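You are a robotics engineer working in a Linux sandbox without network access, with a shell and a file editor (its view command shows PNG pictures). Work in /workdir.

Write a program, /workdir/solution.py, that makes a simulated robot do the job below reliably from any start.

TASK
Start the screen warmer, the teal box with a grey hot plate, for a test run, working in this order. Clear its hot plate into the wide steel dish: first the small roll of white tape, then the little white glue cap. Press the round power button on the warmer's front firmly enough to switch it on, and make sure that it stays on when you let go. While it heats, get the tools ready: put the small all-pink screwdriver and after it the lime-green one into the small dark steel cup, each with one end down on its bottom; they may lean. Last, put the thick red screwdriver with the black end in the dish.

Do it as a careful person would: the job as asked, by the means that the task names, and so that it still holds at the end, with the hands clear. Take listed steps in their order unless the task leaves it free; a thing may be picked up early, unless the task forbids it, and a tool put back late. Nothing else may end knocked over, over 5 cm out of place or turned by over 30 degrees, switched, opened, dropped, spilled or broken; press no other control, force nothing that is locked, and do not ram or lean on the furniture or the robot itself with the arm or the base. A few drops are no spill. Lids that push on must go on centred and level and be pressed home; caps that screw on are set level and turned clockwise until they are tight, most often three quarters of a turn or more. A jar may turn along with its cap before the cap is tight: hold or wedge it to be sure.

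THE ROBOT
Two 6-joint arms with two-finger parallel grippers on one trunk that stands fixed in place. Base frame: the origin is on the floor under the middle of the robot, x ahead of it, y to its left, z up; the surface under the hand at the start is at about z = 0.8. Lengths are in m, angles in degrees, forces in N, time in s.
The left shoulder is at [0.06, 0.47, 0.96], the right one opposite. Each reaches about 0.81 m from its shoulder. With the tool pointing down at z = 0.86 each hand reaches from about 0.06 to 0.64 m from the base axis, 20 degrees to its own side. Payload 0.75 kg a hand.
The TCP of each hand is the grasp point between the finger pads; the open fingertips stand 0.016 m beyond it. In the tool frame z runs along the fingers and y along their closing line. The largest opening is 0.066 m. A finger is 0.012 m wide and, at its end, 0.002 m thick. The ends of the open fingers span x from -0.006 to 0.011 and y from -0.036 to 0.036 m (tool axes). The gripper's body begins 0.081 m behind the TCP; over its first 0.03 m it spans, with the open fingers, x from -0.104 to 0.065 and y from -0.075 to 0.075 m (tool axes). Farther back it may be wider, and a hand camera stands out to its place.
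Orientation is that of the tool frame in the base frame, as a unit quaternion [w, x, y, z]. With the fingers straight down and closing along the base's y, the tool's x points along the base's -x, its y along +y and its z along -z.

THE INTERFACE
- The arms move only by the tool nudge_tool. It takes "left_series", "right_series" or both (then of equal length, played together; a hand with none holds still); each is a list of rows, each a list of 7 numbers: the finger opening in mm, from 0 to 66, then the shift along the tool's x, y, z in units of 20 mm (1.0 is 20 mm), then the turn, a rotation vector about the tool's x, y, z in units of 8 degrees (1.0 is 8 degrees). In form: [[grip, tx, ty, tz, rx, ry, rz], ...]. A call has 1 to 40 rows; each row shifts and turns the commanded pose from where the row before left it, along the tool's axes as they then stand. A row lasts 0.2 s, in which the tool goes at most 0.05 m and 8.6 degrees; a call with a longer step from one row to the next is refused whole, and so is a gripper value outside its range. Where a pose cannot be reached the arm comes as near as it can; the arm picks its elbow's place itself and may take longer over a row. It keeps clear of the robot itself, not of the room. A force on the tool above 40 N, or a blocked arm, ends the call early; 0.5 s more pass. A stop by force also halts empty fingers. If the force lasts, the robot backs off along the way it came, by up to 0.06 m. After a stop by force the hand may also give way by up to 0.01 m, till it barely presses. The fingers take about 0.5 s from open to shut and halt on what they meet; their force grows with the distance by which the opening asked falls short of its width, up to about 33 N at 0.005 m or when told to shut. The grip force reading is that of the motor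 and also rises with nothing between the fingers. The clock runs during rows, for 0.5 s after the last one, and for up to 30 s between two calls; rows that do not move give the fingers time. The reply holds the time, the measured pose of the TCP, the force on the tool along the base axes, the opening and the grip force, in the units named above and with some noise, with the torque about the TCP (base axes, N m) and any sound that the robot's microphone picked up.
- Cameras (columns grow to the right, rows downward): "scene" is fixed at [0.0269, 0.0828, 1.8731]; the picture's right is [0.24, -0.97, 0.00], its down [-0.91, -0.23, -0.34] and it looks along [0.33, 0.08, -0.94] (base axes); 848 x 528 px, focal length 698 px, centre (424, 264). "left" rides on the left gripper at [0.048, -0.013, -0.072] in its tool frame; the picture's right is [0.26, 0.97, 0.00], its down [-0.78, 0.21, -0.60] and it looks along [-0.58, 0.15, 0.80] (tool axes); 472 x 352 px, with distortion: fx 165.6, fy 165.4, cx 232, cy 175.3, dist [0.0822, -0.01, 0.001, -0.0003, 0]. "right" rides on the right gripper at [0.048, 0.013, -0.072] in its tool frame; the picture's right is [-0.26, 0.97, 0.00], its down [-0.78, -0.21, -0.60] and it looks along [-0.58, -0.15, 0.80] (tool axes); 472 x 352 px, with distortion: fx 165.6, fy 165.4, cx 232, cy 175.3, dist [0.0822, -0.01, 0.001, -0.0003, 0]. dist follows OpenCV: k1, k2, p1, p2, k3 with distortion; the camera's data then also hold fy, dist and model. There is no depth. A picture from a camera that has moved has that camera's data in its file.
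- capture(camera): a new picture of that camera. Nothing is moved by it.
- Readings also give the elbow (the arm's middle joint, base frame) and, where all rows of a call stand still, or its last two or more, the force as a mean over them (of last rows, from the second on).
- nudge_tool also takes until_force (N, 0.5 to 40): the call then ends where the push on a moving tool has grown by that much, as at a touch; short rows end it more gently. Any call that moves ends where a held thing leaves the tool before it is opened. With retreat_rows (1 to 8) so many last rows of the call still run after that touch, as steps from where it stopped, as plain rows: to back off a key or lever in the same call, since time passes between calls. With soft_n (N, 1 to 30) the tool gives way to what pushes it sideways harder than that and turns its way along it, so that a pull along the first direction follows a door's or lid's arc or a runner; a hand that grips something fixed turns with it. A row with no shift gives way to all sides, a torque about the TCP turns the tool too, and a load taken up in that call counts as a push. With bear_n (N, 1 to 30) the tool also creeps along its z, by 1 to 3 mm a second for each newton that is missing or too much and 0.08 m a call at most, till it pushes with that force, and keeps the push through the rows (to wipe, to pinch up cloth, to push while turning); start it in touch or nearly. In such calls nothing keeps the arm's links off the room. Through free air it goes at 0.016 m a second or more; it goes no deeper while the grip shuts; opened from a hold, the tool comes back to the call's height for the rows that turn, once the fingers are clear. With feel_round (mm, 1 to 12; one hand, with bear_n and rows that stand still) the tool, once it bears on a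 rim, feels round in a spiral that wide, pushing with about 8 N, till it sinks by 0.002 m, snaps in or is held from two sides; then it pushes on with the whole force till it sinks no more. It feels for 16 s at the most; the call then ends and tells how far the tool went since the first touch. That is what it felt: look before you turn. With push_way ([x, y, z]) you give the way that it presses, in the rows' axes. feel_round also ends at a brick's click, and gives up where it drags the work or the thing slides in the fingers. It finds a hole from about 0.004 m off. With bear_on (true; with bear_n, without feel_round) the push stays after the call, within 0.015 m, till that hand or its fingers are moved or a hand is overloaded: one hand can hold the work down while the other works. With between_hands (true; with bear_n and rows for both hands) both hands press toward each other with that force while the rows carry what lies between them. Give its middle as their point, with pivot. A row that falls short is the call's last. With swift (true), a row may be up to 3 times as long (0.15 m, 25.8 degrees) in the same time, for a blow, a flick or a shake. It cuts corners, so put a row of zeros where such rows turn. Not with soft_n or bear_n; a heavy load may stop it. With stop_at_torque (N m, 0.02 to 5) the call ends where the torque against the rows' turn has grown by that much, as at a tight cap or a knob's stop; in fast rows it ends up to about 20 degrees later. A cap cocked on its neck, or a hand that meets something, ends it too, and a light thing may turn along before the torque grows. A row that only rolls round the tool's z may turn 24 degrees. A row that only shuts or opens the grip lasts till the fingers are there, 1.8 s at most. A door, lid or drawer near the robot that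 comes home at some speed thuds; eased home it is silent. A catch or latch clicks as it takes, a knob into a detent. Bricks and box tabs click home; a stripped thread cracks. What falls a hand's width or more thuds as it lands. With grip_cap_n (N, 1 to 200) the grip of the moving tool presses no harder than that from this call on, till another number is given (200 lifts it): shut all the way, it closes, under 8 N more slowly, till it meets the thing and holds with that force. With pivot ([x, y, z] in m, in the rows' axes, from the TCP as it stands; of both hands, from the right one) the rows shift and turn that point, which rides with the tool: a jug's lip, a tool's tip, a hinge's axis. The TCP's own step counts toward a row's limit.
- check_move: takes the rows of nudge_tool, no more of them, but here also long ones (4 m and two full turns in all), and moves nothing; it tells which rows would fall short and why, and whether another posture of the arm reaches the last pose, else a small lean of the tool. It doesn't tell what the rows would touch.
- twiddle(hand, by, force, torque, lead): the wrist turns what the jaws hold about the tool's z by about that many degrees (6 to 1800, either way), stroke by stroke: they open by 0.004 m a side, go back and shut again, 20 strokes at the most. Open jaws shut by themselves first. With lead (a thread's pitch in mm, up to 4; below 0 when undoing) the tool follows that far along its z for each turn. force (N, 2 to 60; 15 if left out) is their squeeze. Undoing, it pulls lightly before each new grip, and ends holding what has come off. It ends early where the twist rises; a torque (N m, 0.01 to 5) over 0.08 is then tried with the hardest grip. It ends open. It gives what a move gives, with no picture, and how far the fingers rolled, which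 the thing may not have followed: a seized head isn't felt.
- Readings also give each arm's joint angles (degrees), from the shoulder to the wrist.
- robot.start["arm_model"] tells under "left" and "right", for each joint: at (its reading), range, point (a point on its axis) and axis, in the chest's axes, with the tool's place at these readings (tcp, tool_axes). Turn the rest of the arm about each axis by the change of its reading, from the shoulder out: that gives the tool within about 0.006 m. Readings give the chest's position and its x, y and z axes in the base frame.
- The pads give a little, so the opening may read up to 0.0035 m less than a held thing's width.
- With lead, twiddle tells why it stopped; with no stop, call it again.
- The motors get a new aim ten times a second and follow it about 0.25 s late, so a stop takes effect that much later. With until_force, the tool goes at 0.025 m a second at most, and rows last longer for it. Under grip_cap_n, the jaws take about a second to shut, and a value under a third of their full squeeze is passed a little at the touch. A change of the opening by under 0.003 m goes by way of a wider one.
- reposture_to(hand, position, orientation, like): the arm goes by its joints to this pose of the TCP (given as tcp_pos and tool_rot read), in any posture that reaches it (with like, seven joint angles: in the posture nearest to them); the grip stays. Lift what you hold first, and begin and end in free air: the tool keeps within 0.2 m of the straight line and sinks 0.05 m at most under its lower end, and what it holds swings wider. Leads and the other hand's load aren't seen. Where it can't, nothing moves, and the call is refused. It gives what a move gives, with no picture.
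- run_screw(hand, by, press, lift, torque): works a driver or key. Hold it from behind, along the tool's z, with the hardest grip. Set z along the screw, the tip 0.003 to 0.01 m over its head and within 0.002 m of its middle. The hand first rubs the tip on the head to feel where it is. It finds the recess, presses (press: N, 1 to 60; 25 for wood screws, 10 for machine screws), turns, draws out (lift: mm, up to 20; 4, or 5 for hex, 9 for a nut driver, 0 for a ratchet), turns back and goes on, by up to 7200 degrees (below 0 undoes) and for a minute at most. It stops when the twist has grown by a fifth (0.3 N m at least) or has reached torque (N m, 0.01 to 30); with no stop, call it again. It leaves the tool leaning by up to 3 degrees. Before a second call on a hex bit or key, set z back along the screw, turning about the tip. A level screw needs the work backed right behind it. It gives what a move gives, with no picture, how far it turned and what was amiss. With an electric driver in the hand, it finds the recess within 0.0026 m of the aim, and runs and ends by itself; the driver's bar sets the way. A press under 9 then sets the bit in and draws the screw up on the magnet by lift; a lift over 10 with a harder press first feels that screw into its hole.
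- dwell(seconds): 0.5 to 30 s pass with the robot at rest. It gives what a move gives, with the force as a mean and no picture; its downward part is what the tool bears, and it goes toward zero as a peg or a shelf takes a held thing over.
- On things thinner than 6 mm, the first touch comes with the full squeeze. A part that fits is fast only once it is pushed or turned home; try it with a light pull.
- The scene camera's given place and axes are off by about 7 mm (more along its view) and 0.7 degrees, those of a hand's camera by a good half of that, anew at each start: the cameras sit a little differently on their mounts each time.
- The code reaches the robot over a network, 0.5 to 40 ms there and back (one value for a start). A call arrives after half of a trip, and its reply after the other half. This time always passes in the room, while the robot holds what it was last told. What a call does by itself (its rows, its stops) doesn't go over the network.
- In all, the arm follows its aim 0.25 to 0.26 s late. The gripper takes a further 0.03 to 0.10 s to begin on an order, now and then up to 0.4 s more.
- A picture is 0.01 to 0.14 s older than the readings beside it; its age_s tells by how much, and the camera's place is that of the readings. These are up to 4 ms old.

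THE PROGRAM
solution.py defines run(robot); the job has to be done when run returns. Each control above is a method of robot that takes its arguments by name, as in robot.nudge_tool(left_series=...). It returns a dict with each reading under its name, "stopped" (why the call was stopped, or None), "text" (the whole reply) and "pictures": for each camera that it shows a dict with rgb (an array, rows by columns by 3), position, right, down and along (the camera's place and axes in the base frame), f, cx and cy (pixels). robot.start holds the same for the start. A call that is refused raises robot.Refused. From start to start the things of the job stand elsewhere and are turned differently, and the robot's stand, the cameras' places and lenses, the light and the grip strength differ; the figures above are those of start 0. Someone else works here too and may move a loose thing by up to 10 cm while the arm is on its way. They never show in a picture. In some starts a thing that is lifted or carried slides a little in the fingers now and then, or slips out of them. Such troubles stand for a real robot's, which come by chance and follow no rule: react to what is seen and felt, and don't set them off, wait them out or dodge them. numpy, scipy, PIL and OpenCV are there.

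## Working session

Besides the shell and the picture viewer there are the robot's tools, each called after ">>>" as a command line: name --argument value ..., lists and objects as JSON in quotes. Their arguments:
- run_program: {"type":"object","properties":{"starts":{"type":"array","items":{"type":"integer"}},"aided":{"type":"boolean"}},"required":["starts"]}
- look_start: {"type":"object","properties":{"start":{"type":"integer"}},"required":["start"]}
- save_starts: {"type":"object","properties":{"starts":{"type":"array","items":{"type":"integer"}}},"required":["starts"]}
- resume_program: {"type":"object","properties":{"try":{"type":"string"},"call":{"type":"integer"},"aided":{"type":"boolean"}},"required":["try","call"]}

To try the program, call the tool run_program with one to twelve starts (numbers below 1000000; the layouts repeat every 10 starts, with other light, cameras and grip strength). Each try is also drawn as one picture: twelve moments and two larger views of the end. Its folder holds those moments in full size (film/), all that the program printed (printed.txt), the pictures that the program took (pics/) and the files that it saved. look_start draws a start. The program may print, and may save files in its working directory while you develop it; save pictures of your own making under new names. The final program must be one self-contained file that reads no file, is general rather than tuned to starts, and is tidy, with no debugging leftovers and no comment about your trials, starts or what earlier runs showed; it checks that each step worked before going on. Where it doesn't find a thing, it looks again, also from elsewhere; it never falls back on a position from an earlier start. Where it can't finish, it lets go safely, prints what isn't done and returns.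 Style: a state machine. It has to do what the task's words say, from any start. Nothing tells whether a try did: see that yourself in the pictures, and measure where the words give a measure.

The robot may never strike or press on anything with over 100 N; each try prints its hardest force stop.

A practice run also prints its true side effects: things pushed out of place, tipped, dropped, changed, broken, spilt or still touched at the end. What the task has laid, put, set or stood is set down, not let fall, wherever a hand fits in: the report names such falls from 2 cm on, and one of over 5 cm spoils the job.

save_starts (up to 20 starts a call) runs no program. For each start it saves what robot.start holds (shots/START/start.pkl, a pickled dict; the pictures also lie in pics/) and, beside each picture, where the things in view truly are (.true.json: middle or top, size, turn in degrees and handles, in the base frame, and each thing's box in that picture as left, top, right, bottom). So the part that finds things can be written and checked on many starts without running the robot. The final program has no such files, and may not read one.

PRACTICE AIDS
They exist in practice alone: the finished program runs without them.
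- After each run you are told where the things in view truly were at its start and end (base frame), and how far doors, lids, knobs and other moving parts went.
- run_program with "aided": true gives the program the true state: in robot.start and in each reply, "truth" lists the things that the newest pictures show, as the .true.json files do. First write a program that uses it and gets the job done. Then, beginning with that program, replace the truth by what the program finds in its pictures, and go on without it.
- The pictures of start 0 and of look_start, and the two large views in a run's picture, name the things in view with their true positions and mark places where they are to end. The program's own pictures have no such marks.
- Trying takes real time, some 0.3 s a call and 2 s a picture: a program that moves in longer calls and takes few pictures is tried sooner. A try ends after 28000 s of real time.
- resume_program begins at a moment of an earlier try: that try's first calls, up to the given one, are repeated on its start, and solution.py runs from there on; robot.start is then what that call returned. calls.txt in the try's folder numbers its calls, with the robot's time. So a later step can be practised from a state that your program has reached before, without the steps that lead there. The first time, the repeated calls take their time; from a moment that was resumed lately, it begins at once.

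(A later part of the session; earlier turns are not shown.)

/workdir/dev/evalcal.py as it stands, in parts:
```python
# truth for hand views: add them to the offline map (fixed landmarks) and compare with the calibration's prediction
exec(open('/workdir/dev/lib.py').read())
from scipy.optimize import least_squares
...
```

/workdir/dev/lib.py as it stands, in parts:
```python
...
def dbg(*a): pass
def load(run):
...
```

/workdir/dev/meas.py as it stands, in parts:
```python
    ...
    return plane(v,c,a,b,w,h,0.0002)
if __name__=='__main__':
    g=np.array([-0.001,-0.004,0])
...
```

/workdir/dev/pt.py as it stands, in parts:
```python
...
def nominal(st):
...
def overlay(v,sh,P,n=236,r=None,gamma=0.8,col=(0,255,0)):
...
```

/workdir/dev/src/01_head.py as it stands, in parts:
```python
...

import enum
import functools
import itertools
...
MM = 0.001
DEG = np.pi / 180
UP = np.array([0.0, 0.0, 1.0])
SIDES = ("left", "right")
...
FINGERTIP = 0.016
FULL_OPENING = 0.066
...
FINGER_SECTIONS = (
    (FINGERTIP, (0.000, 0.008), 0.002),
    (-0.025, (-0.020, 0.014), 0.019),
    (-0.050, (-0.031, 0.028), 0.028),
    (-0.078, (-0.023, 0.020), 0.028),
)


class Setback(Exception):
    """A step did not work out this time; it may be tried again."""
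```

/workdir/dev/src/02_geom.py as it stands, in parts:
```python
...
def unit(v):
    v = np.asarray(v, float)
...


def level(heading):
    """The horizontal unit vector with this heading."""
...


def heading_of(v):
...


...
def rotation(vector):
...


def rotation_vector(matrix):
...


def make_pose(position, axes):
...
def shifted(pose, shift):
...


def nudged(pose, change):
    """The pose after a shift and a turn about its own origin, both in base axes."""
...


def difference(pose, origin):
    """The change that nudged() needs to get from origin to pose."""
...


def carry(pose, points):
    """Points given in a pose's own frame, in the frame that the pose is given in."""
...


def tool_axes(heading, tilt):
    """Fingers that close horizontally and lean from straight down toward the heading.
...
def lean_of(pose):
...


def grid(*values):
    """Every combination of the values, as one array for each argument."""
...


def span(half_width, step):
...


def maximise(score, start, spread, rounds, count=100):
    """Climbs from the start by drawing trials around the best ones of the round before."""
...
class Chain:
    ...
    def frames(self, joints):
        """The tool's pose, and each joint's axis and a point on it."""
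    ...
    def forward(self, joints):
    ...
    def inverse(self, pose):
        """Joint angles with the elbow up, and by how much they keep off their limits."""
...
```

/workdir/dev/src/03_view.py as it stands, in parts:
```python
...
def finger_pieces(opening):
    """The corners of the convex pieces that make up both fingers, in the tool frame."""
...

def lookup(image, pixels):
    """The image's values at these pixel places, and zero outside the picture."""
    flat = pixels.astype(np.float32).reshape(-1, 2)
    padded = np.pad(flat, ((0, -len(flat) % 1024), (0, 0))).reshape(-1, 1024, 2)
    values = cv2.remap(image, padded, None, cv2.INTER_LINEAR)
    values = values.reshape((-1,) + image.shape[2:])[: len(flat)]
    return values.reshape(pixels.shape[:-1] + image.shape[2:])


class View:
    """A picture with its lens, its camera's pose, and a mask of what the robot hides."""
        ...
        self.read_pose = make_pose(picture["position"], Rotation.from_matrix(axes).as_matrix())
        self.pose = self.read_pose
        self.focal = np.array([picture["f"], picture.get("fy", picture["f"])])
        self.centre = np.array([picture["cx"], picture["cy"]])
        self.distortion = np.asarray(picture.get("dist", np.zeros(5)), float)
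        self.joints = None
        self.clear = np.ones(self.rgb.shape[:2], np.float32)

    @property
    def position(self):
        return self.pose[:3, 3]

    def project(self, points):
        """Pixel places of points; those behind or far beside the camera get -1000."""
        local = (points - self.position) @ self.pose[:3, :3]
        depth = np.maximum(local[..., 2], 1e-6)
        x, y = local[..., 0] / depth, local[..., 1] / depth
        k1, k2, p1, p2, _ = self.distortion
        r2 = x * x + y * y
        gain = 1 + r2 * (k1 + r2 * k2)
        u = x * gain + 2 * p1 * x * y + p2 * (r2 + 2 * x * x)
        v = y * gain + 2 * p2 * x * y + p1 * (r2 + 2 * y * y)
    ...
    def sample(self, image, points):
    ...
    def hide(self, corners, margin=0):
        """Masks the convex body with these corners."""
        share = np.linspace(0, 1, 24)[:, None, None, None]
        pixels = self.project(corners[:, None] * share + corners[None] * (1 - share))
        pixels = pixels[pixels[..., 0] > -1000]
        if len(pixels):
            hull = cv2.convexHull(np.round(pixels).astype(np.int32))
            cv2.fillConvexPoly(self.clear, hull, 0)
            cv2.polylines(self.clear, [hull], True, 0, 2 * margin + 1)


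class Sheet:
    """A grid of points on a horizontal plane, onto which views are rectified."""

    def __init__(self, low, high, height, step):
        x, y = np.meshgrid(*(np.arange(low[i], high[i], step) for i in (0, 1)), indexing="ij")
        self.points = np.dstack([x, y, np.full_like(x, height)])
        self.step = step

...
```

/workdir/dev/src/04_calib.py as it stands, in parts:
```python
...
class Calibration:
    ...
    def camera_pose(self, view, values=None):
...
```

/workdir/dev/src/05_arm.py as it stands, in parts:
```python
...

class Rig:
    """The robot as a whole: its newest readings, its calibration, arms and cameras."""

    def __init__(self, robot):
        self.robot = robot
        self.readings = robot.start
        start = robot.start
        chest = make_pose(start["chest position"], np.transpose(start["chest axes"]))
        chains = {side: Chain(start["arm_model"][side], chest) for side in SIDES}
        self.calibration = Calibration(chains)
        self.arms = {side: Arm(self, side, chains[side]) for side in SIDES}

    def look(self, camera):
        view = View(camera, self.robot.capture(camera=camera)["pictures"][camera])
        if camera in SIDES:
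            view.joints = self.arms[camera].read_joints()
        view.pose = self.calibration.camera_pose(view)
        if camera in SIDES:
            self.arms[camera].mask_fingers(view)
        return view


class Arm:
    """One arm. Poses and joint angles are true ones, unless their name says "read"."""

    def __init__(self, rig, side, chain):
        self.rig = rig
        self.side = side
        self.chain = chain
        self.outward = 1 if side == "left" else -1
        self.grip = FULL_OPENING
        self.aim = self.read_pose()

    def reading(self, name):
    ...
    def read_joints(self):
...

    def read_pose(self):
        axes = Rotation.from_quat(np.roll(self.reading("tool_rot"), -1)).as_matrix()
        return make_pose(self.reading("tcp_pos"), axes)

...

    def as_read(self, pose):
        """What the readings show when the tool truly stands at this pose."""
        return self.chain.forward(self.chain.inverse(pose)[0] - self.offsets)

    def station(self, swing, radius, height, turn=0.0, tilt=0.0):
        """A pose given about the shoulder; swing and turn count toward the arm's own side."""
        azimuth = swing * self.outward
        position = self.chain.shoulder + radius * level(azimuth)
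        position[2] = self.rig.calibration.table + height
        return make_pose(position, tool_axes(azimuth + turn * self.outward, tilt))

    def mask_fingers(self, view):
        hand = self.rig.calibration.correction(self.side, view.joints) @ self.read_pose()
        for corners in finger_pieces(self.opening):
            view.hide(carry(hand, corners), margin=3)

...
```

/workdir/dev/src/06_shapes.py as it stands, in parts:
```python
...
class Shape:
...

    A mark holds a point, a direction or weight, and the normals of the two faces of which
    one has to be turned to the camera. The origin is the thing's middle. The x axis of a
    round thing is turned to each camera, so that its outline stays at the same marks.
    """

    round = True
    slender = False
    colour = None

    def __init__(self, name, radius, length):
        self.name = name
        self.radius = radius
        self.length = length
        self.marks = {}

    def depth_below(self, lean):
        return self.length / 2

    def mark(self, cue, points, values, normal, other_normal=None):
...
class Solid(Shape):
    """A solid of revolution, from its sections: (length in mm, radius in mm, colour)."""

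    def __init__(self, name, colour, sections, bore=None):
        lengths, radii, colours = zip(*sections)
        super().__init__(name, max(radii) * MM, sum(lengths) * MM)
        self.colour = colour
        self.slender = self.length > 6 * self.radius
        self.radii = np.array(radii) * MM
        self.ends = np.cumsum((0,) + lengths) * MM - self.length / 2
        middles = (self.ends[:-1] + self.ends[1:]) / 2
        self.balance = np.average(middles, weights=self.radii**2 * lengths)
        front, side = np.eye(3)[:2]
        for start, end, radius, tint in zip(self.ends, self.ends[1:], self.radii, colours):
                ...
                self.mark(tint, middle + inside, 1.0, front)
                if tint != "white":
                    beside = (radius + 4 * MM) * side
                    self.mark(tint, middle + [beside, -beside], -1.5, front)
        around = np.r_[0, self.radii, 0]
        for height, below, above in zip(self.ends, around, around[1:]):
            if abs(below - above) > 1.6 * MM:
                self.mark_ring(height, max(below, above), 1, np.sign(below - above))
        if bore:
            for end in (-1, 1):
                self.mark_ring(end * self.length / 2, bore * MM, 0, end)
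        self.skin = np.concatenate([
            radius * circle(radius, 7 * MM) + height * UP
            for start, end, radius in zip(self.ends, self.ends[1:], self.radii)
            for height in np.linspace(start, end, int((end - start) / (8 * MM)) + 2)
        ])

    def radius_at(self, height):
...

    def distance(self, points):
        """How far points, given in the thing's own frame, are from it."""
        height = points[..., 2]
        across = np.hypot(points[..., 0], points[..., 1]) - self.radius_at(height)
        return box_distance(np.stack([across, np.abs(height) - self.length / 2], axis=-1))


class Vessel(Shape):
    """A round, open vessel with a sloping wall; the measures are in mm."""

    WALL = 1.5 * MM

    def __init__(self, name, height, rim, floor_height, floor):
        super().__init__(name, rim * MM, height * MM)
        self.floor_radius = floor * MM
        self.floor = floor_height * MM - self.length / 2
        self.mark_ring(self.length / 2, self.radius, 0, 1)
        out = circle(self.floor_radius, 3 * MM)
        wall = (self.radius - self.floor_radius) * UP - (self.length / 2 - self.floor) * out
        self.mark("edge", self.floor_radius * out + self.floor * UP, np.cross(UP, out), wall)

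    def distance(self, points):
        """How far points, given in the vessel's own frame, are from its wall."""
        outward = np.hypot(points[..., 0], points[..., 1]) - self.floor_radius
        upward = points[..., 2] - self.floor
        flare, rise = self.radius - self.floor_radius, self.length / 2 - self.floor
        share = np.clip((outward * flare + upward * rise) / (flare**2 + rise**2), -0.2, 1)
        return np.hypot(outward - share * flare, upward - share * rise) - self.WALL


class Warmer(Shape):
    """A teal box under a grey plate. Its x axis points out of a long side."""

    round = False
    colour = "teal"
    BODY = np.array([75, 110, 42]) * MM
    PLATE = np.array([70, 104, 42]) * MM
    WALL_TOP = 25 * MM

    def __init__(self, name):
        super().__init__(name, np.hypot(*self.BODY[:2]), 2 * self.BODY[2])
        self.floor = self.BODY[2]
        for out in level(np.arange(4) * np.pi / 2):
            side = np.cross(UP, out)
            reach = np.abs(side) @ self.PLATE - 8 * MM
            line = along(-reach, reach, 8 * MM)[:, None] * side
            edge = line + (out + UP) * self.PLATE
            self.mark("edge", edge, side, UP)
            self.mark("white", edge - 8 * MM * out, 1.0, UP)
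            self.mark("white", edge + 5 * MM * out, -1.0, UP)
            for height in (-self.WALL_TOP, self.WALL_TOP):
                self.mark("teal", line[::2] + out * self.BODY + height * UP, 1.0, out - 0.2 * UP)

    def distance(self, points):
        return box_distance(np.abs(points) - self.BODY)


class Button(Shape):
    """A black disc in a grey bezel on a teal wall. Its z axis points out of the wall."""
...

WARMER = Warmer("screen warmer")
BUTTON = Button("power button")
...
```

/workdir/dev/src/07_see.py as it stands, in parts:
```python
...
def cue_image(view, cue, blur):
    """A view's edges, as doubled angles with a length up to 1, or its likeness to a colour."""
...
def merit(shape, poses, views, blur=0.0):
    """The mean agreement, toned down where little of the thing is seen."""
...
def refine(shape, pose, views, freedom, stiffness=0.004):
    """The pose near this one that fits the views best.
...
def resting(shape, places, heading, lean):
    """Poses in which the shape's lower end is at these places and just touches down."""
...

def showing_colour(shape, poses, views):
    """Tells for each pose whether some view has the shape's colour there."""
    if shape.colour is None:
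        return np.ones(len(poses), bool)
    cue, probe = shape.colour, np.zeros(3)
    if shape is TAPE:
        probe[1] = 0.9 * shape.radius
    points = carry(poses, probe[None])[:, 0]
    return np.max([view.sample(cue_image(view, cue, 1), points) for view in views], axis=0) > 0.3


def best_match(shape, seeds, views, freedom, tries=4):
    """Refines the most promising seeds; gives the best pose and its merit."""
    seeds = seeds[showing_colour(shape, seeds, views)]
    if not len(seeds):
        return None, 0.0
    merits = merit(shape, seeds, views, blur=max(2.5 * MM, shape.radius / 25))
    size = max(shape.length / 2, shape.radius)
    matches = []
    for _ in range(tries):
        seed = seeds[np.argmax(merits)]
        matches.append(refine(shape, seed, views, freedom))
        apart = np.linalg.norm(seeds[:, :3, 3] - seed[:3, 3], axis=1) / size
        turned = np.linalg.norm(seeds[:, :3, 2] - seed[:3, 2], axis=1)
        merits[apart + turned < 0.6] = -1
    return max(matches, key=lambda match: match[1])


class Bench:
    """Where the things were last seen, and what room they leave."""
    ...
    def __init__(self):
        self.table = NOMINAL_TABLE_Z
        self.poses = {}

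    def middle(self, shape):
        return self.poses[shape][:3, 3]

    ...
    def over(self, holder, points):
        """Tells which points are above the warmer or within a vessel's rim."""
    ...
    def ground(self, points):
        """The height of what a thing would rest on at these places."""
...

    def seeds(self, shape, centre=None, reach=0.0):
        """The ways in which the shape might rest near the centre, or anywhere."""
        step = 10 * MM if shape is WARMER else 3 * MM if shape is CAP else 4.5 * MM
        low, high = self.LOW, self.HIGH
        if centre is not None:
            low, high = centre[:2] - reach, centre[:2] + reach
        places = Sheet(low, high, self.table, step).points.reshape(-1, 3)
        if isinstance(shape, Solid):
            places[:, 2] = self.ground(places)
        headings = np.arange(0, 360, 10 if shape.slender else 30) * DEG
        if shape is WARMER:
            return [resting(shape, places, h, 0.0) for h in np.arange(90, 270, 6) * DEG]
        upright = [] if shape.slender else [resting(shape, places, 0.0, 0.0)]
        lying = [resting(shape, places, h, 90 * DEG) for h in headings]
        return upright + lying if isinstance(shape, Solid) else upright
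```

```bash
cd /workdir
python3 - <<'E'
p='dev/src/01_head.py'; s=open(p).read()
s=s.replace('''    (-0.078, (-0.023, 0.020), 0.028),
)
''','''    (-0.078, (-0.023, 0.020), 0.028),
)
# The rest of the hand as boxes in the tool frame: rail, camera, bracket and wrist.
HAND_BOXES = (
    ((-0.023, 0.020), (-0.076, 0.076), (-0.100, -0.078)),
    ((0.045, 0.066), (-0.028, 0.028), (-0.095, -0.072)),
    ((-0.115, -0.070), (-0.025, 0.025), (-0.135, -0.095)),
    ((-0.040, 0.040), (-0.040, 0.040), (-0.220, -0.100)),
)
''').replace("import enum\n","import collections\nimport copy\nimport enum\n")
open(p,'w').write(s)

p='dev/src/03_view.py'; s=open(p).read()
s=s.replace('''    padded = np.pad(flat, ((0, -len(flat) % 1024), (0, 0))).reshape(-1, 1024, 2)
''','''    padded = np.pad(flat, ((0, 1024 - len(flat) % 1024), (0, 0))).reshape(-1, 1024, 2)
''')
s=s.replace('''        share = np.linspace(0, 1, 24)[:, None, None, None]
''','''        share = np.linspace(0, 0.5, 12)[:, None, None, None]
''')
s=s.replace('''            cv2.polylines(self.clear, [hull], True, 0, 2 * margin + 1)
''','''            cv2.polylines(self.clear, [hull], True, 0, 2 * margin + 1)

    def without(self, bodies):
        """A copy of this view with more convex bodies masked."""
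        view = copy.copy(self)
        view.clear = self.clear.copy()
        for corners in bodies:
            view.hide(corners, margin=1)
        return view
''')
s=s.replace('''def lookup(''','''def box_corners(box):
    return np.column_stack(grid(*box))


def lookup(''')
open(p,'w').write(s)

p='dev/src/05_arm.py'; s=open(p).read()
old=s[s.index('    def look(self'):s.index('class Arm:')]
s=s.replace(old,'''    def look(self, camera):
        """A new view in which the robot's own parts are masked."""
        view = View(camera, self.robot.capture(camera=camera)["pictures"][camera])
        if camera in SIDES:
            view.joints = self.arms[camera].read_joints()
        view.pose = self.calibration.camera_pose(view)
        for side, arm in self.arms.items():
            if camera in (side, "scene"):
                for corners in arm.pieces(whole=camera == "scene"):
                    view.hide(corners, margin=3)
        return view


''')
old=s[s.index('    def mask_fingers'):]
s=s.replace(old,'''    def pieces(self, whole):
        """Convex bodies that cover the fingers or the whole arm."""
        hand = finger_pieces(self.opening) + [box_corners(box) for box in HAND_BOXES if whole]
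        pieces = [carry(self.pose, corners) for corners in hand]
        if whole:
            joints = self.chain.frames(self.read_joints() + self.offsets)[2][[1, 2, 4]]
            cube = box_corners([(-0.04, 0.04)] * 3)
            pieces += [np.vstack([a + cube, b + cube]) for a, b in zip(joints, joints[1:])]
        return pieces

    def follow(self, read_poses, rest=1, **options):
        """Leads the commanded pose through the poses, one row each; tells of a touch.

        A stop that until_force did not ask for is a setback.
        """
        poses = [self.aim, *read_poses]
        poses += [poses[-1]] * rest
        for first in range(0, len(poses) - 1, 40):
            part = np.array(poses[first : first + 41])
            steps = np.linalg.inv(part[:-1]) @ part[1:]
            grips = np.full(len(steps), self.grip / MM)
            turns = rotation_vector(steps[:, :3, :3]) / (8 * DEG)
            rows = np.column_stack([grips, steps[:, :3, 3] / 0.02, turns]).tolist()
            reply = self.rig.robot.nudge_tool(**{f"{self.side}_series": rows}, **options)
            self.rig.readings = reply
            self.aim = part[-1]
            if reply["stopped"]:
                self.aim = self.read_pose()
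                if "as much as was asked" not in reply["stopped"]:
                    raise Setback(f"the {self.side} arm {reply['stopped']}")
                return True
        return False

    @staticmethod
    def pace(rows):
        """The shares of a move at which its rows end, so that it starts and ends gently."""
        count = max(int(np.ceil(rows)), 1)
        steps = np.r_[0.3, 0.65, np.ones(count - 1), 0.65, 0.3] if count > 2 else np.ones(count)
        return np.cumsum(steps) / steps.sum()

    @staticmethod
    def rows_needed(change, speed):
        distance, angle = np.linalg.norm(np.reshape(change, (2, 3)), axis=1)
        return max(distance / (0.2 * speed), angle / (7 * DEG))

    def swing(self, waypoints, speed=0.2):
        """Moves through these sets of joint angles, turning all joints evenly between."""
        path = joint_path([self.chain.inverse(self.aim)[0], *(waypoints - self.offsets)], 30)
        poses = self.chain.forward(path)
        rows = [self.rows_needed(difference(b, a), speed) for a, b in zip(poses, poses[1:])]
        rows = np.cumsum([0.0, *rows])
        ends = self.pace(rows[-1]) * rows[-1]
        self.follow(self.chain.forward(np.transpose([np.interp(ends, rows, q) for q in path.T])))

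    def slide(self, change, speed=0.05, **options):
        """Shifts and turns the commanded pose evenly, the TCP in a straight line."""
        shares = self.pace(self.rows_needed(change, speed))
        return self.follow(nudged(self.aim, shares[:, None] * change), **options)

    def steer(self, pose, speed=0.05, tries=3, **options):
        """Moves straight to the pose, making up for the joints' lag; tells of a touch."""
        for _ in range(tries):
            error = difference(pose, self.pose)
            if np.linalg.norm(error[:3]) < 1.2 * MM and np.linalg.norm(error[3:]) < 1 * DEG:
                break
            if self.slide(error, speed, **options):
                return True
        return False

    def set_grip(self, opening, **options):
        self.grip = float(np.clip(opening, 0, FULL_OPENING))
        self.follow([], rest=3, **options)


''')
old=s[s.index('    def as_read'):s.index('    def station')]
s=s.replace(old,'')
s=s.replace('''    def read_pose(self):''','''    def read_pose(self):''').replace('''    @property
    def pose(self):''','''    @property
    def joints(self):
        return self.read_joints() + self.offsets

    @property
    def pose(self):''').replace("self.chain.frames(self.read_joints() + self.offsets)","self.chain.frames(self.joints)")
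s=s.replace('''class Rig:''','''def joint_path(waypoints, count):
    """Joint angles along straight lines between the waypoints, so many to each line."""
    lines = [np.linspace(a, b, count + 1)[1:] for a, b in zip(waypoints, waypoints[1:])]
    return np.vstack([waypoints[0], *lines])


class Rig:''')
s=s.replace('''        self.grip = FULL_OPENING
''','''        self.grip = FULL_OPENING
        self.load = None
''')
open(p,'w').write(s)

p='dev/src/06_shapes.py'; s=open(p).read()
s=s.replace('''    def __init__(self, name, radius, length):
        self.name = name
''','''    def __init__(self, name, least_merit, radius, length):
        self.name = name
        self.least_merit = least_merit
''')
s=s.replace("def __init__(self, name, colour, sections, bore=None):","def __init__(self, name, least_merit, colour, sections, bore=0.0):").replace("super().__init__(name, max(radii)","super().__init__(name, least_merit, max(radii)")
s=s.replace("def __init__(self, name, height, rim, floor_height, floor):","def __init__(self, name, least_merit, height, rim, floor_height, floor, leans):").replace("super().__init__(name, rim * MM, height * MM)","super().__init__(name, least_merit, rim * MM, height * MM)\n        self.leans = np.array(leans) * DEG")
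s=s.replace('''    def __init__(self, name):
        super().__init__(name, np.hypot''','''    def __init__(self, name, least_merit):
        super().__init__(name, least_merit, np.hypot''').replace('''    def __init__(self, name):
        super().__init__(name, 8.5''','''    def __init__(self, name, least_merit):
        super().__init__(name, least_merit, 8.5''')
s=s.replace('''    """A round, open vessel with a sloping wall; the measures are in mm."""''','''    """A round, open vessel with a sloping wall; the measures are in mm.

    The leans, in degrees, are those at which a screwdriver may rest in it.
    """''')
s=s.replace('''    colour = None

''','''    colour = None
    probe = np.zeros(3)

''').replace('''        if bore:
''','''        if bore:
            self.probe = (bore * MM + self.radius) / 2 * side
''').replace('''    round = False
    colour = "teal"
''','''    round = False
    colour = "white"
''').replace('''    WALL_TOP = 25 * MM
''','''    probe = BODY * UP
''').replace("for height in (-self.WALL_TOP, self.WALL_TOP):","for height in (-25 * MM, 25 * MM):").replace('''    colour = "teal"

''','''''')
s=s.replace('''    def distance(self, points):
        """How far points, given in the vessel's own frame''','''    def near_wall(self, pose, camera):
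        """Convex pieces of the part of the wall that hides the inside from the camera."""
        out = level(np.arange(25) * 15 * DEG)
        rim = carry(pose, self.radius * out + self.length / 2 * UP)
        foot = carry(pose, self.floor_radius * out - self.length / 2 * UP)
        outside = np.cross(np.diff(rim, axis=0), (rim - foot)[1:])
        hiding = np.flatnonzero(np.sum(outside * (camera - rim[1:]), axis=1) > 0)
        return [np.vstack([rim[i : i + 2], foot[i : i + 2]]) for i in hiding]

    def distance(self, points):
        """How far points, given in the vessel's own frame''')
old=s[s.index('WARMER = Warmer'):]
s=s.replace(old,'''WARMER = Warmer("screen warmer", 0.45)
BUTTON = Button("power button", 0.5)
DISH = Vessel("steel dish", 0.27, height=42, rim=74, floor_height=8, floor=65, leans=(72, 81))
CUP = Vessel("steel cup", 0.29, height=52, rim=31, floor_height=2, floor=24, leans=(15, 30, 45))
TAPE = Solid("tape roll", 0.56, "white", [(14, 16.5, "white")], bore=14)
CAP = Solid("glue cap", 0.56, "white", [(4, 6, None), (9, 4.2, "white"), (9, 3.4, "white")])
# The screwdrivers' sections run from the tip to the rear end.
PINK = Solid("pink screwdriver", 0.38, "pink", [
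    (11, 1, None), (9, 2.5, None), (15, 3.5, "pink"), (15, 6.3, "pink"), (22, 5, "pink"),
    (15, 6.3, "pink"), (19, 4.7, "pink"), (10, 8, "pink"),
])
GREEN = Solid("lime-green screwdriver", 0.36, "lime", [
    (18, 1, None), (10, 4.5, None), (43, 6.5, "lime"), (32, 5.3, "lime"), (9, 10.5, "orange"),
])
RED = Solid("red screwdriver", 0.28, "red", [
    (19, 1, None), (17, 4, None), (5, 8, "white"), (83, 8, "red"), (3, 8, "white"),
    (8, 9, "black"),
])


''')
open(p,'w').write(s)

p='dev/src/07_see.py'; s=open(p).read()
old=s[s.index('def showing_colour'):s.index('    merits = merit(shape, seeds')]
s=s.replace(old,'''def showing_colour(shape, poses, views):
    """Those of the poses at which some view shows the shape's main colour."""
    if shape.colour is None:
        return poses
    points = carry(poses, shape.probe[None])[:, 0]
    likeness = [view.sample(cue_image(view, shape.colour, 1), points) for view in views]
    return poses[np.max(likeness, axis=0) > 0.3]


def best_match(shape, seeds, views, freedom, tries=4):
    """Refines the most promising seeds; gives the best pose and its merit."""
    if not len(seeds):
        return None, 0.0
''')
s=s.replace('''        self.poses = {}

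''','''        self.poses = {}
        self.first_view = None

''')
old=s[s.index('    def seeds(self'):]
s=s.replace(old,'''    def seeds(self, shape, centre, reach):
        """Batches of poses in which the shape might rest near the centre, or anywhere."""
        step = 10 * MM if shape is WARMER else 3 * MM if shape is CAP else 4.5 * MM
        low, high = self.LOW, self.HIGH
        if centre is not None:
            low, high = centre[:2] - reach, centre[:2] + reach
        places = Sheet(low, high, self.table, step).points.reshape(-1, 3)
        if shape is WARMER:
            for heading in np.arange(90, 270, 6) * DEG:
                yield resting(shape, places, heading, 0.0)
        elif isinstance(shape, Vessel):
            yield resting(shape, places, 0.0, 0.0)
        else:
            places[:, 2] = self.ground(places)
            if not shape.slender:
                yield resting(shape, places, 0.0, 0.0)
            for heading in np.arange(0, 360, 10 if shape.slender else 30) * DEG:
                yield resting(shape, places, heading, 90 * DEG)
                for vessel in (DISH, CUP) if shape.slender else ():
                    inside = places[self.over(vessel, places)]
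                    for lean in (*vessel.leans, *(np.pi - vessel.leans)):
                        yield resting(shape, inside, heading, lean)

    @staticmethod
    def freedom(shape, pose):
        """The ways in which a resting thing may differ from the pose that stands for it."""
        shift, turn = np.hsplit(np.eye(6), 2)
        changes = [3 * MM * shift[:, 0], 3 * MM * shift[:, 1], 2.5 * MM * shift[:, 2]]
        if shape is WARMER or lean_of(pose) > 5 * DEG:
            changes.append((4 if shape is WARMER or shape.slender else 12) * DEG * turn @ UP)
        if shape is not WARMER and lean_of(pose) > 5 * DEG:
            changes.append(4 * DEG * turn @ unit(np.cross(UP, pose[:3, 2])))
        return np.array(changes)

    def through_walls(self, views):
        """The views with the vessels' near walls masked, which hide what lies behind."""
        vessels = [vessel for vessel in (DISH, CUP) if vessel in self.poses]
        return [
            view.without(
                piece for v in vessels for piece in v.near_wall(self.poses[v], view.position)
            )
            for view in views
        ]

    def newly_there(self, poses, views):
        """Drops poses on the table at which the scene camera sees no change since the start."""
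        points = poses[:, :3, 3]
        keep = self.ground(points) > self.table
        for view in views:
            if view.camera == "scene":
                change = cv2.blur(cv2.absdiff(view.rgb, self.first_view.rgb), (3, 3)).max(axis=2)
                seen = view.sample(view.clear * self.first_view.clear, points) > 0.9
                return poses[keep | ~seen | (view.sample(change, points) > 20)]
        return poses

    def match(self, shape, views, centre=None, reach=0.13):
        """The pose of the shape that fits the views best, and its merit."""
        if isinstance(shape, Solid):
            views = self.through_walls(views)
        batches = self.seeds(shape, centre, reach)
        seeds = np.concatenate([showing_colour(shape, batch, views) for batch in batches])
        if shape in (TAPE, CAP):
            seeds = self.newly_there(seeds, views)
        return best_match(shape, seeds, views, functools.partial(self.freedom, shape))

    def update(self, shape, views, centre=None, reach=0.13):
        """Notes where the shape is if the views show it well enough; tells whether they do."""
        pose, quality = self.match(shape, views, centre, reach)
        dbg('match', shape.name, round(quality, 2), None if pose is None else (pose[:3, 3], pose[:3, 2]), [v.index for v in views])
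        _STASH.append((shape.name, pose, quality, [v.index for v in views]))
        if quality >= shape.least_merit:
            self.poses[shape] = pose
        return quality >= shape.least_merit


''')
s=s.replace("matches.append(refine(shape, seed, views, freedom))","matches.append(refine(shape, seed, views, freedom(seed)))")
open(p,'w').write(s)
E
cat > dev/src/08_plan.py <<'E'
# ---------------------------------------------------------------------------- planning

PAD_X = 3 * MM
CLUTTER = 15 * MM
HIGH_LEVEL = 0.22
HOVER = 55 * MM
GRASP_GAP = 14 * MM
RELEASE_GAP = 8 * MM
TIP = np.array([4 * MM, 0, FINGERTIP])


@dataclass
class Load:
    """A thing in the fingers, and its pose in the tool frame."""

    shape: Solid
    pose: np.ndarray


def shortfall(room, wanted):
    """Zero with as much room as is wanted, one with none, and more beyond that."""
    return np.maximum(1 - room / wanted, 0) ** 2


def backed(pose, distance):
    """The tool's pose after drawing back along the fingers."""
    return shifted(pose, -distance * pose[..., :3, 2])


@functools.lru_cache(maxsize=32)
def hand_skin(opening):
    """Points on the fingertips, on the rest of the fingers, and on the hand's body."""
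    heights, widths, thickness = (np.array(c)[::-1] for c in zip(*FINGER_SECTIONS))
    z = FINGERTIP - np.array([0, 4, 8, 13, 18, 23, 28, 34, 41, 50, 58, 66, 80]) * MM
    low, high, thick = (np.interp(z, heights, v) for v in (*widths.T, thickness))
    fingers = np.concatenate([
        np.column_stack([low + share * (high - low), sign * (opening / 2 + out * thick), z])
        for share, out in ((0, 0), (1, 0), (0, 1), (0.5, 1), (1, 1))
        for sign in (-1, 1)
    ])
    body = np.concatenate([
        box_corners([np.linspace(a, b, int((b - a) / gap) + 2) for a, b in box])
        for box, gap in zip(HAND_BOXES, (0.03, 0.015, 0.04, 0.1))
    ])
    tips = fingers[:, 2] > FINGERTIP - 10 * MM
    return fingers[tips], fingers[~tips], body


def grip_width(shape, height):
    """The widest that the thing is between pads that are set at this height on its axis."""
    return 2 * np.max(shape.radius_at(np.add.outer(height, span(4 * MM, 2 * MM))), axis=-1)


class Planner:
    """Finds poses and paths for one arm among the things on the bench."""

    def __init__(self, arm, bench):
        self.arm = arm
        self.chain = arm.chain
        self.bench = bench

    def others(self, *shapes):
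        return [shape for shape in self.bench.poses if shape not in shapes]

    def strain(self, poses):
        """The cost of poses near the arm's limits, or with a hand that doesn't point down."""
        joints, margin = self.chain.inverse(poses)
        tilt = np.pi - lean_of(poses)
        cost = 2 * shortfall(margin - 5 * DEG, 16 * DEG) + shortfall(85 * DEG - tilt, 30 * DEG)
        return np.max(cost + 0.03 * (tilt**2 + 0.3 * joints[..., 3] ** 2), axis=-1)

    def room(self, poses, opening, without=None):
        """How much room the hand has at each pose; only the fingertips may near the ground."""
        bench, shapes = self.bench, self.others(without)
        tips, fingers, body = (carry(poses, skin) for skin in hand_skin(round(opening, 3)))
        return np.min([
            bench.distance(tips, self.others(without, WARMER)),
            np.min(tips[..., 2] - bench.ground(tips), axis=-1) * 3 + 8 * MM,
            bench.distance(fingers, shapes),
            bench.distance(body, shapes) - 4 * MM,
            body[..., 2].min(axis=-1) - bench.table - CLUTTER,
        ], axis=0)

    def crowding(self, poses, opening, without=None, wanted=9 * MM):
        return 2 * shortfall(self.room(poses, opening, without).min(axis=-1), wanted)

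    def free_room(self, poses):
        """How far the hand and its load are from the things and from the table's clutter."""
        arm = self.arm
        skin = list(hand_skin(round(max(arm.opening, arm.grip), 3)))
        if arm.load:
            skin.append(carry(arm.load.pose, arm.load.shape.skin))
        points = carry(poses, np.concatenate(skin))
        above = points[..., 2].min(axis=-1) - self.bench.table - CLUTTER
        return np.minimum(above, self.bench.distance(points, self.others()))

    @staticmethod
    def choose(rough, fine, low, high, start=None):
        """The values within the bounds at which both costs together are least, and that sum.

        The rough cost is cheap, and sifts many random trials before the fine one is taken.
        """
        low, high = np.array(low), np.array(high)

        def score(shares):
            values = low + np.clip(shares, 0, 1) * (high - low)
            outside = np.sum(np.abs(shares - np.clip(shares, 0, 1)), axis=1)
            return -(rough(values) + fine(values) + outside)

        shares = np.random.default_rng(0).random((500 * len(low) ** 2, len(low)))
        shares = shares[np.argsort(rough(low + shares * (high - low)))[: 100 * len(low)]]
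        starts = list(shares[np.argsort(-score(shares))[:3]])
        if start is not None:
            starts.append((start - low) / np.maximum(high - low, 1e-9))
        climbs = [maximise(score, s, 0.06, rounds=3 * len(low), count=64) for s in starts]
        shares, best = max(climbs, key=lambda climb: climb[1])
        return low + np.clip(shares, 0, 1) * (high - low), -best

    def route(self, goal, high):
        """Sets of joint angles that lead up, across and down to the goal.

        A high route clears whatever may stand on the bench, a low one the known things.
        """
        ends = np.array([self.arm.pose, goal])
        first, last = self.arm.joints, self.chain.inverse(goal)[0]
        lowest = ends[:, 2, 3].min()
        if high:
            lowest = self.bench.table + HIGH_LEVEL + FINGERTIP
        routes = []
        for height in lowest + np.array([0, 0.03, 0.06, 0.1, 0.15]):
            raised = shifted(ends, np.maximum(height - ends[:, 2:3, 3], 0) * UP)
            limits = self.chain.limits + (6 * DEG, -6 * DEG)
            waypoints = np.array([*np.clip(self.chain.inverse(raised)[0], *limits.T), last])
            poses = self.chain.forward(joint_path([first, *waypoints], 16))
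            room = self.free_room(poses)
            # Close to either end, the route need not have more room than that end has.
            apart = np.linalg.norm(poses[:, None, :3, 3] - ends[:, :3, 3], axis=2)
            wanted = np.min(np.minimum(room[[0, -1]] - 3 * MM + 0.25 * apart, 0.035), axis=1)
            routes.append((min(np.min(room - wanted), 0), waypoints))
            if routes[-1][0] == 0:
                break
        spare, waypoints = max(routes, key=lambda route: route[0])
        if spare < -0.02:
            raise Setback(f"no clear way for the {self.arm.side} arm")
        return waypoints

    def viewpoint(self, target, distance, sight):
        """A pose from which the hand camera sees the target, about along this sight line."""
        camera = np.array([0.048, -0.013 * self.arm.outward, -0.072])
        ahead = unit([-0.2, 0.12 * self.arm.outward, 1])

        def poses(values):
            axes = tool_axes(values[:, 0], values[:, 1])
            return make_pose(target - np.einsum("nij,nj->ni", axes, camera + values[:, 2:] * ahead), axes)

        def rough(values):
            pose = poses(values)
            askew = np.sum((pose[:, :3, :3] @ ahead - sight) ** 2, axis=1)
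            return self.strain(pose[:, None]) + 2 * askew + (values[:, 2] / distance - 1) ** 2

        def fine(values):
            return 3 * shortfall(self.free_room(poses(values)), 0.025)

        low, high = (-np.pi, -40 * DEG, distance), (np.pi, 60 * DEG, distance + 0.15)
        values, cost = self.choose(rough, fine, low, high)
        return poses(values[None])[0], cost

    def press(self, button):
        """A pose that has the shut fingertips on the button."""
        def poses(values):
            axes = tool_axes(heading_of(-button[:3, 2]) + values[:, 0], values[:, 1])
            pose = make_pose(button[:3, 3] - axes @ TIP, axes)
            return np.stack([shifted(pose, d * button[:3, 2]) for d in (0.0, 0.03)], axis=1)

        values, cost = self.choose(
            lambda values: self.strain(poses(values)) + values[:, 0] ** 2,
            lambda values: self.crowding(poses(values), 0.0, wanted=12 * MM),
            (-30 * DEG, 35 * DEG), (30 * DEG, 65 * DEG),
        )
        return poses(values[None])[0, 0], cost


class Transfer:
    """How an arm takes a thing and sets it into a vessel.

    A grasp is given by the pads' height on the thing's axis, the fingers' angle to that
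    axis and their roll about it. A placement is given by the place of the thing's lower
    end in the vessel, the heading and lean of its axis, and the hand's roll about it.
    """

    def __init__(self, planner, thing, vessel):
        self.planner = planner
        self.bench = planner.bench
        self.thing = thing
        self.vessel = vessel
        self.grasp = self.placement = None
        self.leans = [0.0 if lean_of(self.bench.poses[thing]) < 45 * DEG else 90 * DEG] * 2
        if thing.slender:
            self.leans = np.array((10, 50) if vessel is CUP else (92, 115)) * DEG

    def placement_bounds(self):
        floor = self.vessel.floor_radius
        low, high = self.leans
        return (-floor, -floor, -np.pi, low, -np.pi), (floor, floor, np.pi, high, np.pi)

    def grasp_poses(self, grasps):
        """Tool poses that reach as far round the thing as the ground under it allows."""
        thing, pose = self.thing, self.bench.poses[self.thing]
        height, angle, roll = grasps.T
        axes = pose[:3, :3] @ tool_axes(roll, angle)
        tool = make_pose(carry(pose, height[:, None] * UP) - axes @ (PAD_X, 0, FINGERTIP), axes)
        tips = carry(tool, hand_skin(round(self.opening(GRASP_GAP), 3))[0])
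        spare = tips[..., 2].min(axis=1) - carry(pose, thing.skin)[:, 2].min() - 1 * MM
        depth = np.minimum(spare / np.maximum(-axes[:, 2, 2], 0.3), min(thing.radius, 9 * MM))
        return backed(tool, -depth[:, None]), depth

    def opening(self, gap):
        return float(grip_width(self.thing, self.thing.balance)) + gap

    def held(self, tools, grasps):
        """The thing's poses in the tool frame, rolled so that their y axes are the tool's."""
        pose = self.bench.poses[self.thing] @ make_pose(np.zeros(3), rotation(grasps[:, 2:] * UP))
        return np.linalg.inv(tools) @ pose

    def placed(self, placements):
        """The thing's poses from where it is set down up to where it enters the vessel."""
        vessel, (heading, lean, roll) = self.vessel, placements[:, 2:].T
        offset = np.column_stack([placements[:, :2], np.full(len(placements), vessel.floor)])
        pose = resting(self.thing, self.bench.middle(vessel) + offset, heading, lean)
        pose = pose @ make_pose(np.zeros(3), rotation(roll[:, None] * UP))
        entry = (vessel.length / 2 - vessel.floor + 25 * MM) * UP
        if vessel is CUP:
            entry = entry - offset * (1, 1, 0)
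        return np.stack([shifted(pose, s * entry) for s in (0, 0.25, 0.6, 1)], axis=1)

    def place_stops(self, placements, held):
        """The tool's poses on the way into the vessel, and back out along the fingers."""
        tools = self.placed(placements) @ np.linalg.inv(held)[..., None, :, :]
        return np.concatenate([tools, backed(tools[:, :1], 0.025), backed(tools[:, :1], 0.05)], 1)

    def rough_placing(self, placements, held):
        thing, vessel = self.thing, self.vessel
        pose = self.placed(placements)[:, 0]
        spine = carry(pose, np.linspace(-0.5, 0.5, 12)[:, None] * thing.length * UP)
        cost = shortfall(self.bench.distance(spine, [vessel]), 6 * MM)
        cost += self.planner.strain(self.place_stops(placements, held)[:, [0, 3]])
        if thing.slender:
            # The lower the thing's weight is let go of, the less it has left to fall.
            rise = (pose[:, 2, 3] + thing.balance * pose[:, 2, 2]) - self.bench.middle(vessel)[2]
            return cost + 20 * (rise - vessel.floor - (0.05 if vessel is CUP else 0.02))
        # Small things keep to one half of the dish and leave the other to a long one.
        sideways = np.cross(UP, unit(self.bench.middle(vessel) - self.planner.chain.shoulder))
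        return cost + 0.5 * shortfall(placements[:, :2] @ sideways[:2], 20 * MM)

    def fine_placing(self, placements, held):
        bench, thing, vessel = self.bench, self.thing, self.vessel
        others = self.planner.others(thing, vessel)
        skin = carry(self.placed(placements), thing.skin)
        cost = 2 * shortfall(bench.distance(skin[:, :3], [vessel]).min(axis=1), 6 * MM)
        # Nothing else may be in its way, nor under it, where it could come to rest on it.
        floor = bench.middle(vessel)[2] + vessel.floor
        sunk = [skin[:, :1] - s * (skin[:, :1, :, 2:] - floor) * UP for s in (0.2, 0.4, 0.6, 0.8)]
        apart = bench.distance(np.concatenate([skin, *sunk], axis=1), others).min(axis=1)
        stops = self.place_stops(placements, held)
        cost += self.planner.crowding(stops, self.opening(RELEASE_GAP), thing)
        return cost + 1.5 * shortfall(apart, 6 * MM)

    def plan(self):
        """Chooses the grasp and the placement together; gives their cost."""
        thing, planner = self.thing, self.planner
        leeway = 0.18 * thing.length

        def rough(values):
            tools, depth = self.grasp_poses(values[:, :3])
            cost = planner.strain(np.stack([tools, backed(tools, HOVER)], axis=1))
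            cost += 2 * shortfall(depth, min(thing.radius, 7 * MM)) + 3 * tools[:, 2, 1] ** 2
            cost += 0.1 * ((values[:, 0] - thing.balance) / leeway) ** 2
            return cost + self.rough_placing(values[:, 3:], self.held(tools, values[:, :3]))

        def fine(values):
            tools = self.grasp_poses(values[:, :3])[0]
            stops = np.stack([backed(tools, s * HOVER) for s in (0, 0.4, 1)], axis=1)
            cost = planner.crowding(stops, self.opening(GRASP_GAP), thing)
            return cost + self.fine_placing(values[:, 3:], self.held(tools, values[:, :3]))

        low, high = self.placement_bounds()
        low = (thing.balance - leeway, -140 * DEG, -np.pi, *low)
        high = (thing.balance + leeway, 140 * DEG, np.pi, *high)
        values, cost = planner.choose(rough, fine, low, high)
        self.grasp, self.placement = values[:3], values[3:]
        return cost

    def replan(self, held):
        """Chooses the placement anew for the thing as it sits in the hand; gives its cost."""
        self.placement, cost = self.planner.choose(
            lambda values: self.rough_placing(values, held),
            lambda values: self.fine_placing(values, held),
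            *self.placement_bounds(), start=self.placement,
        )
        return cost


E
cat > /tmp/p.py <<'E'
exec(open('/workdir/dev/lib.py').read())
exec(open('/workdir/dev/pt.py').read())
import time
d,vs,rig=load('005')
def report(T):
    P=T.planner; tools,depth=T.grasp_poses(T.grasp[None]); held=T.held(tools,T.grasp[None]); st=T.place_stops(T.placement[None],held)[0]
    def o(p): return f'pos {p[:3,3].round(3)} tilt {180-lean_of(p)/DEG:.0f} zhead {heading_of(p[:3,2])/DEG:.0f} xhead {heading_of(-p[:3,0])/DEG:.0f} yslope {np.arcsin(p[2,1])/DEG:.0f} q {(P.chain.inverse(p)[0]/DEG).round(0)} m {P.chain.inverse(p)[1]/DEG:.0f}'
    print('   grasp s',round((T.grasp[0]+T.thing.length/2)*1e3),'ang',round(T.grasp[1]/DEG),'depth',(depth*1e3).round(1),o(tools[0]),'room',(P.room(tools,T.opening(GRASP_GAP),T.thing)*1e3).round())
    print('   place',(T.placement*[1e3,1e3,57.3,57.3,57.3]).round(),o(st[0]),'room',(P.room(st,T.opening(RELEASE_GAP),T.thing)*1e3).round(),'m',(P.chain.inverse(st)[1]/DEG).round())
    pl=T.placed(T.placement[None])[0,0]; sk=carry(pl,T.thing.skin)
    print('   wall',round(T.bench.distance(sk,[T.vessel])*1e3),'others',round(T.bench.distance(sk,P.others(T.thing,T.vessel))*1e3))
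    return pl
if __name__=='__main__':
  for s in map(int,sys.argv[1:]):
    B=Bench(); B.poses=nominal(s); del B.poses[BUTTON]; print('start',s,B.middle(CUP))
    for th,ve,side in [(TAPE,DISH,'left'),(CAP,DISH,'left'),(PINK,CUP,'right'),(GREEN,CUP,'left'),(RED,DISH,'left')]:
        t=time.process_time(); T=Transfer(Planner(rig.arms[side],B),th,ve); c=T.plan(); print(th.name,round(c,2),f'{time.process_time()-t:.1f}s')
        B.poses[th]=report(T)
E
python3 /tmp/p.py 0
```

```text
start 0 [0.31  0.096 0.826]
tape roll 1.98 3.0s
   grasp s 9 ang 47 depth [6.3] pos [0.424 0.575 0.902] tilt 47 zhead 76 xhead 76 yslope 0 q [  6.  10. 123. -60.  57. 121.] m 54 room [8.]
   place [   2.   16. -108.    0.   68.] pos [ 0.593 -0.     0.826] tilt 47 zhead -40 xhead -40 yslope 0 q [42. 58. 54. -4. 22.  5.] m 12 room [ 2.  6. 24. 43.  2.  9.] m [12. 14. 16. 17. 18. 17.]
   wall 30 others 100
glue cap 0.19 3.1s
   grasp s 9 ang 36 depth [5.9] pos [0.358 0.579 0.903] tilt 36 zhead 156 xhead 156 yslope 0 q [ -9.  19. 103. -18.  89. 153.] m 22 room [10.]
   place [-58.  65.  50.   0. -98.] pos [0.535 0.049 0.827] tilt 36 zhead -48 xhead -48 yslope -0 q [ 40.  45.  73.  10.  27. -16.] m 25 room [11.  9.  9. 28. 22. 37.] m [25. 26. 28. 30. 27. 28.]
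   wall 11 others 100
pink screwdriver 0.4 3.0s
   grasp s 79 ang 78 depth [5.9] pos [ 0.502 -0.199  0.816] tilt 11 zhead -94 xhead 83 yslope -1 q [ 35.  47.  64.  -8.  76. -46.] m 23 room [8.]
   place [ -4. -15.  49.  30.  -5.] pos [0.328 0.106 0.88 ] tilt 49 zhead 43 xhead 48 yslope -2 q [ 72.  39.  80. -55.  26.  68.] m 26 room [10. 28. 55. 96. 29. 44.] m [26. 28. 31. 34. 27. 28.]
   wall 6 others 100
lime-green screwdriver 0.35 4.2s
   grasp s 76 ang -75 depth [7.1] pos [0.364 0.225 0.818] tilt 11 zhead 40 xhead 36 yslope 1 q [ 45.  21. 111. -15.  47.  91.] m 47 room [9.]
   place [  -2.   16. -126.   26. -149.] pos [0.289 0.093 0.874] tilt 54 zhead -88 xhead 66 yslope -13 q [ 44.  15. 129. 102.  35.  29.] m 35 room [ 9.  9. 23. 52. 21. 29.] m [35. 34. 33. 33. 36. 38.]
   wall 6 others 8
red screwdriver 0.22 3.5s
   grasp s 61 ang 93 depth [5.7] pos [0.498 0.163 0.818] tilt 6 zhead 116 xhead 166 yslope -5 q [  36.   50.   58.   -3.   78. -157.] m 18 room [10.]
   place [-65. -51.  17.  92. -47.] pos [ 0.46  -0.084  0.827] tilt 47 zhead -70 xhead 20 yslope -47 q [50. 53. 63. 40. 24. 38.] m 17 room [ 9. 24. 44. 68. 26. 43.] m [17. 19. 21. 23. 22. 23.]
   wall 10 others 100
```

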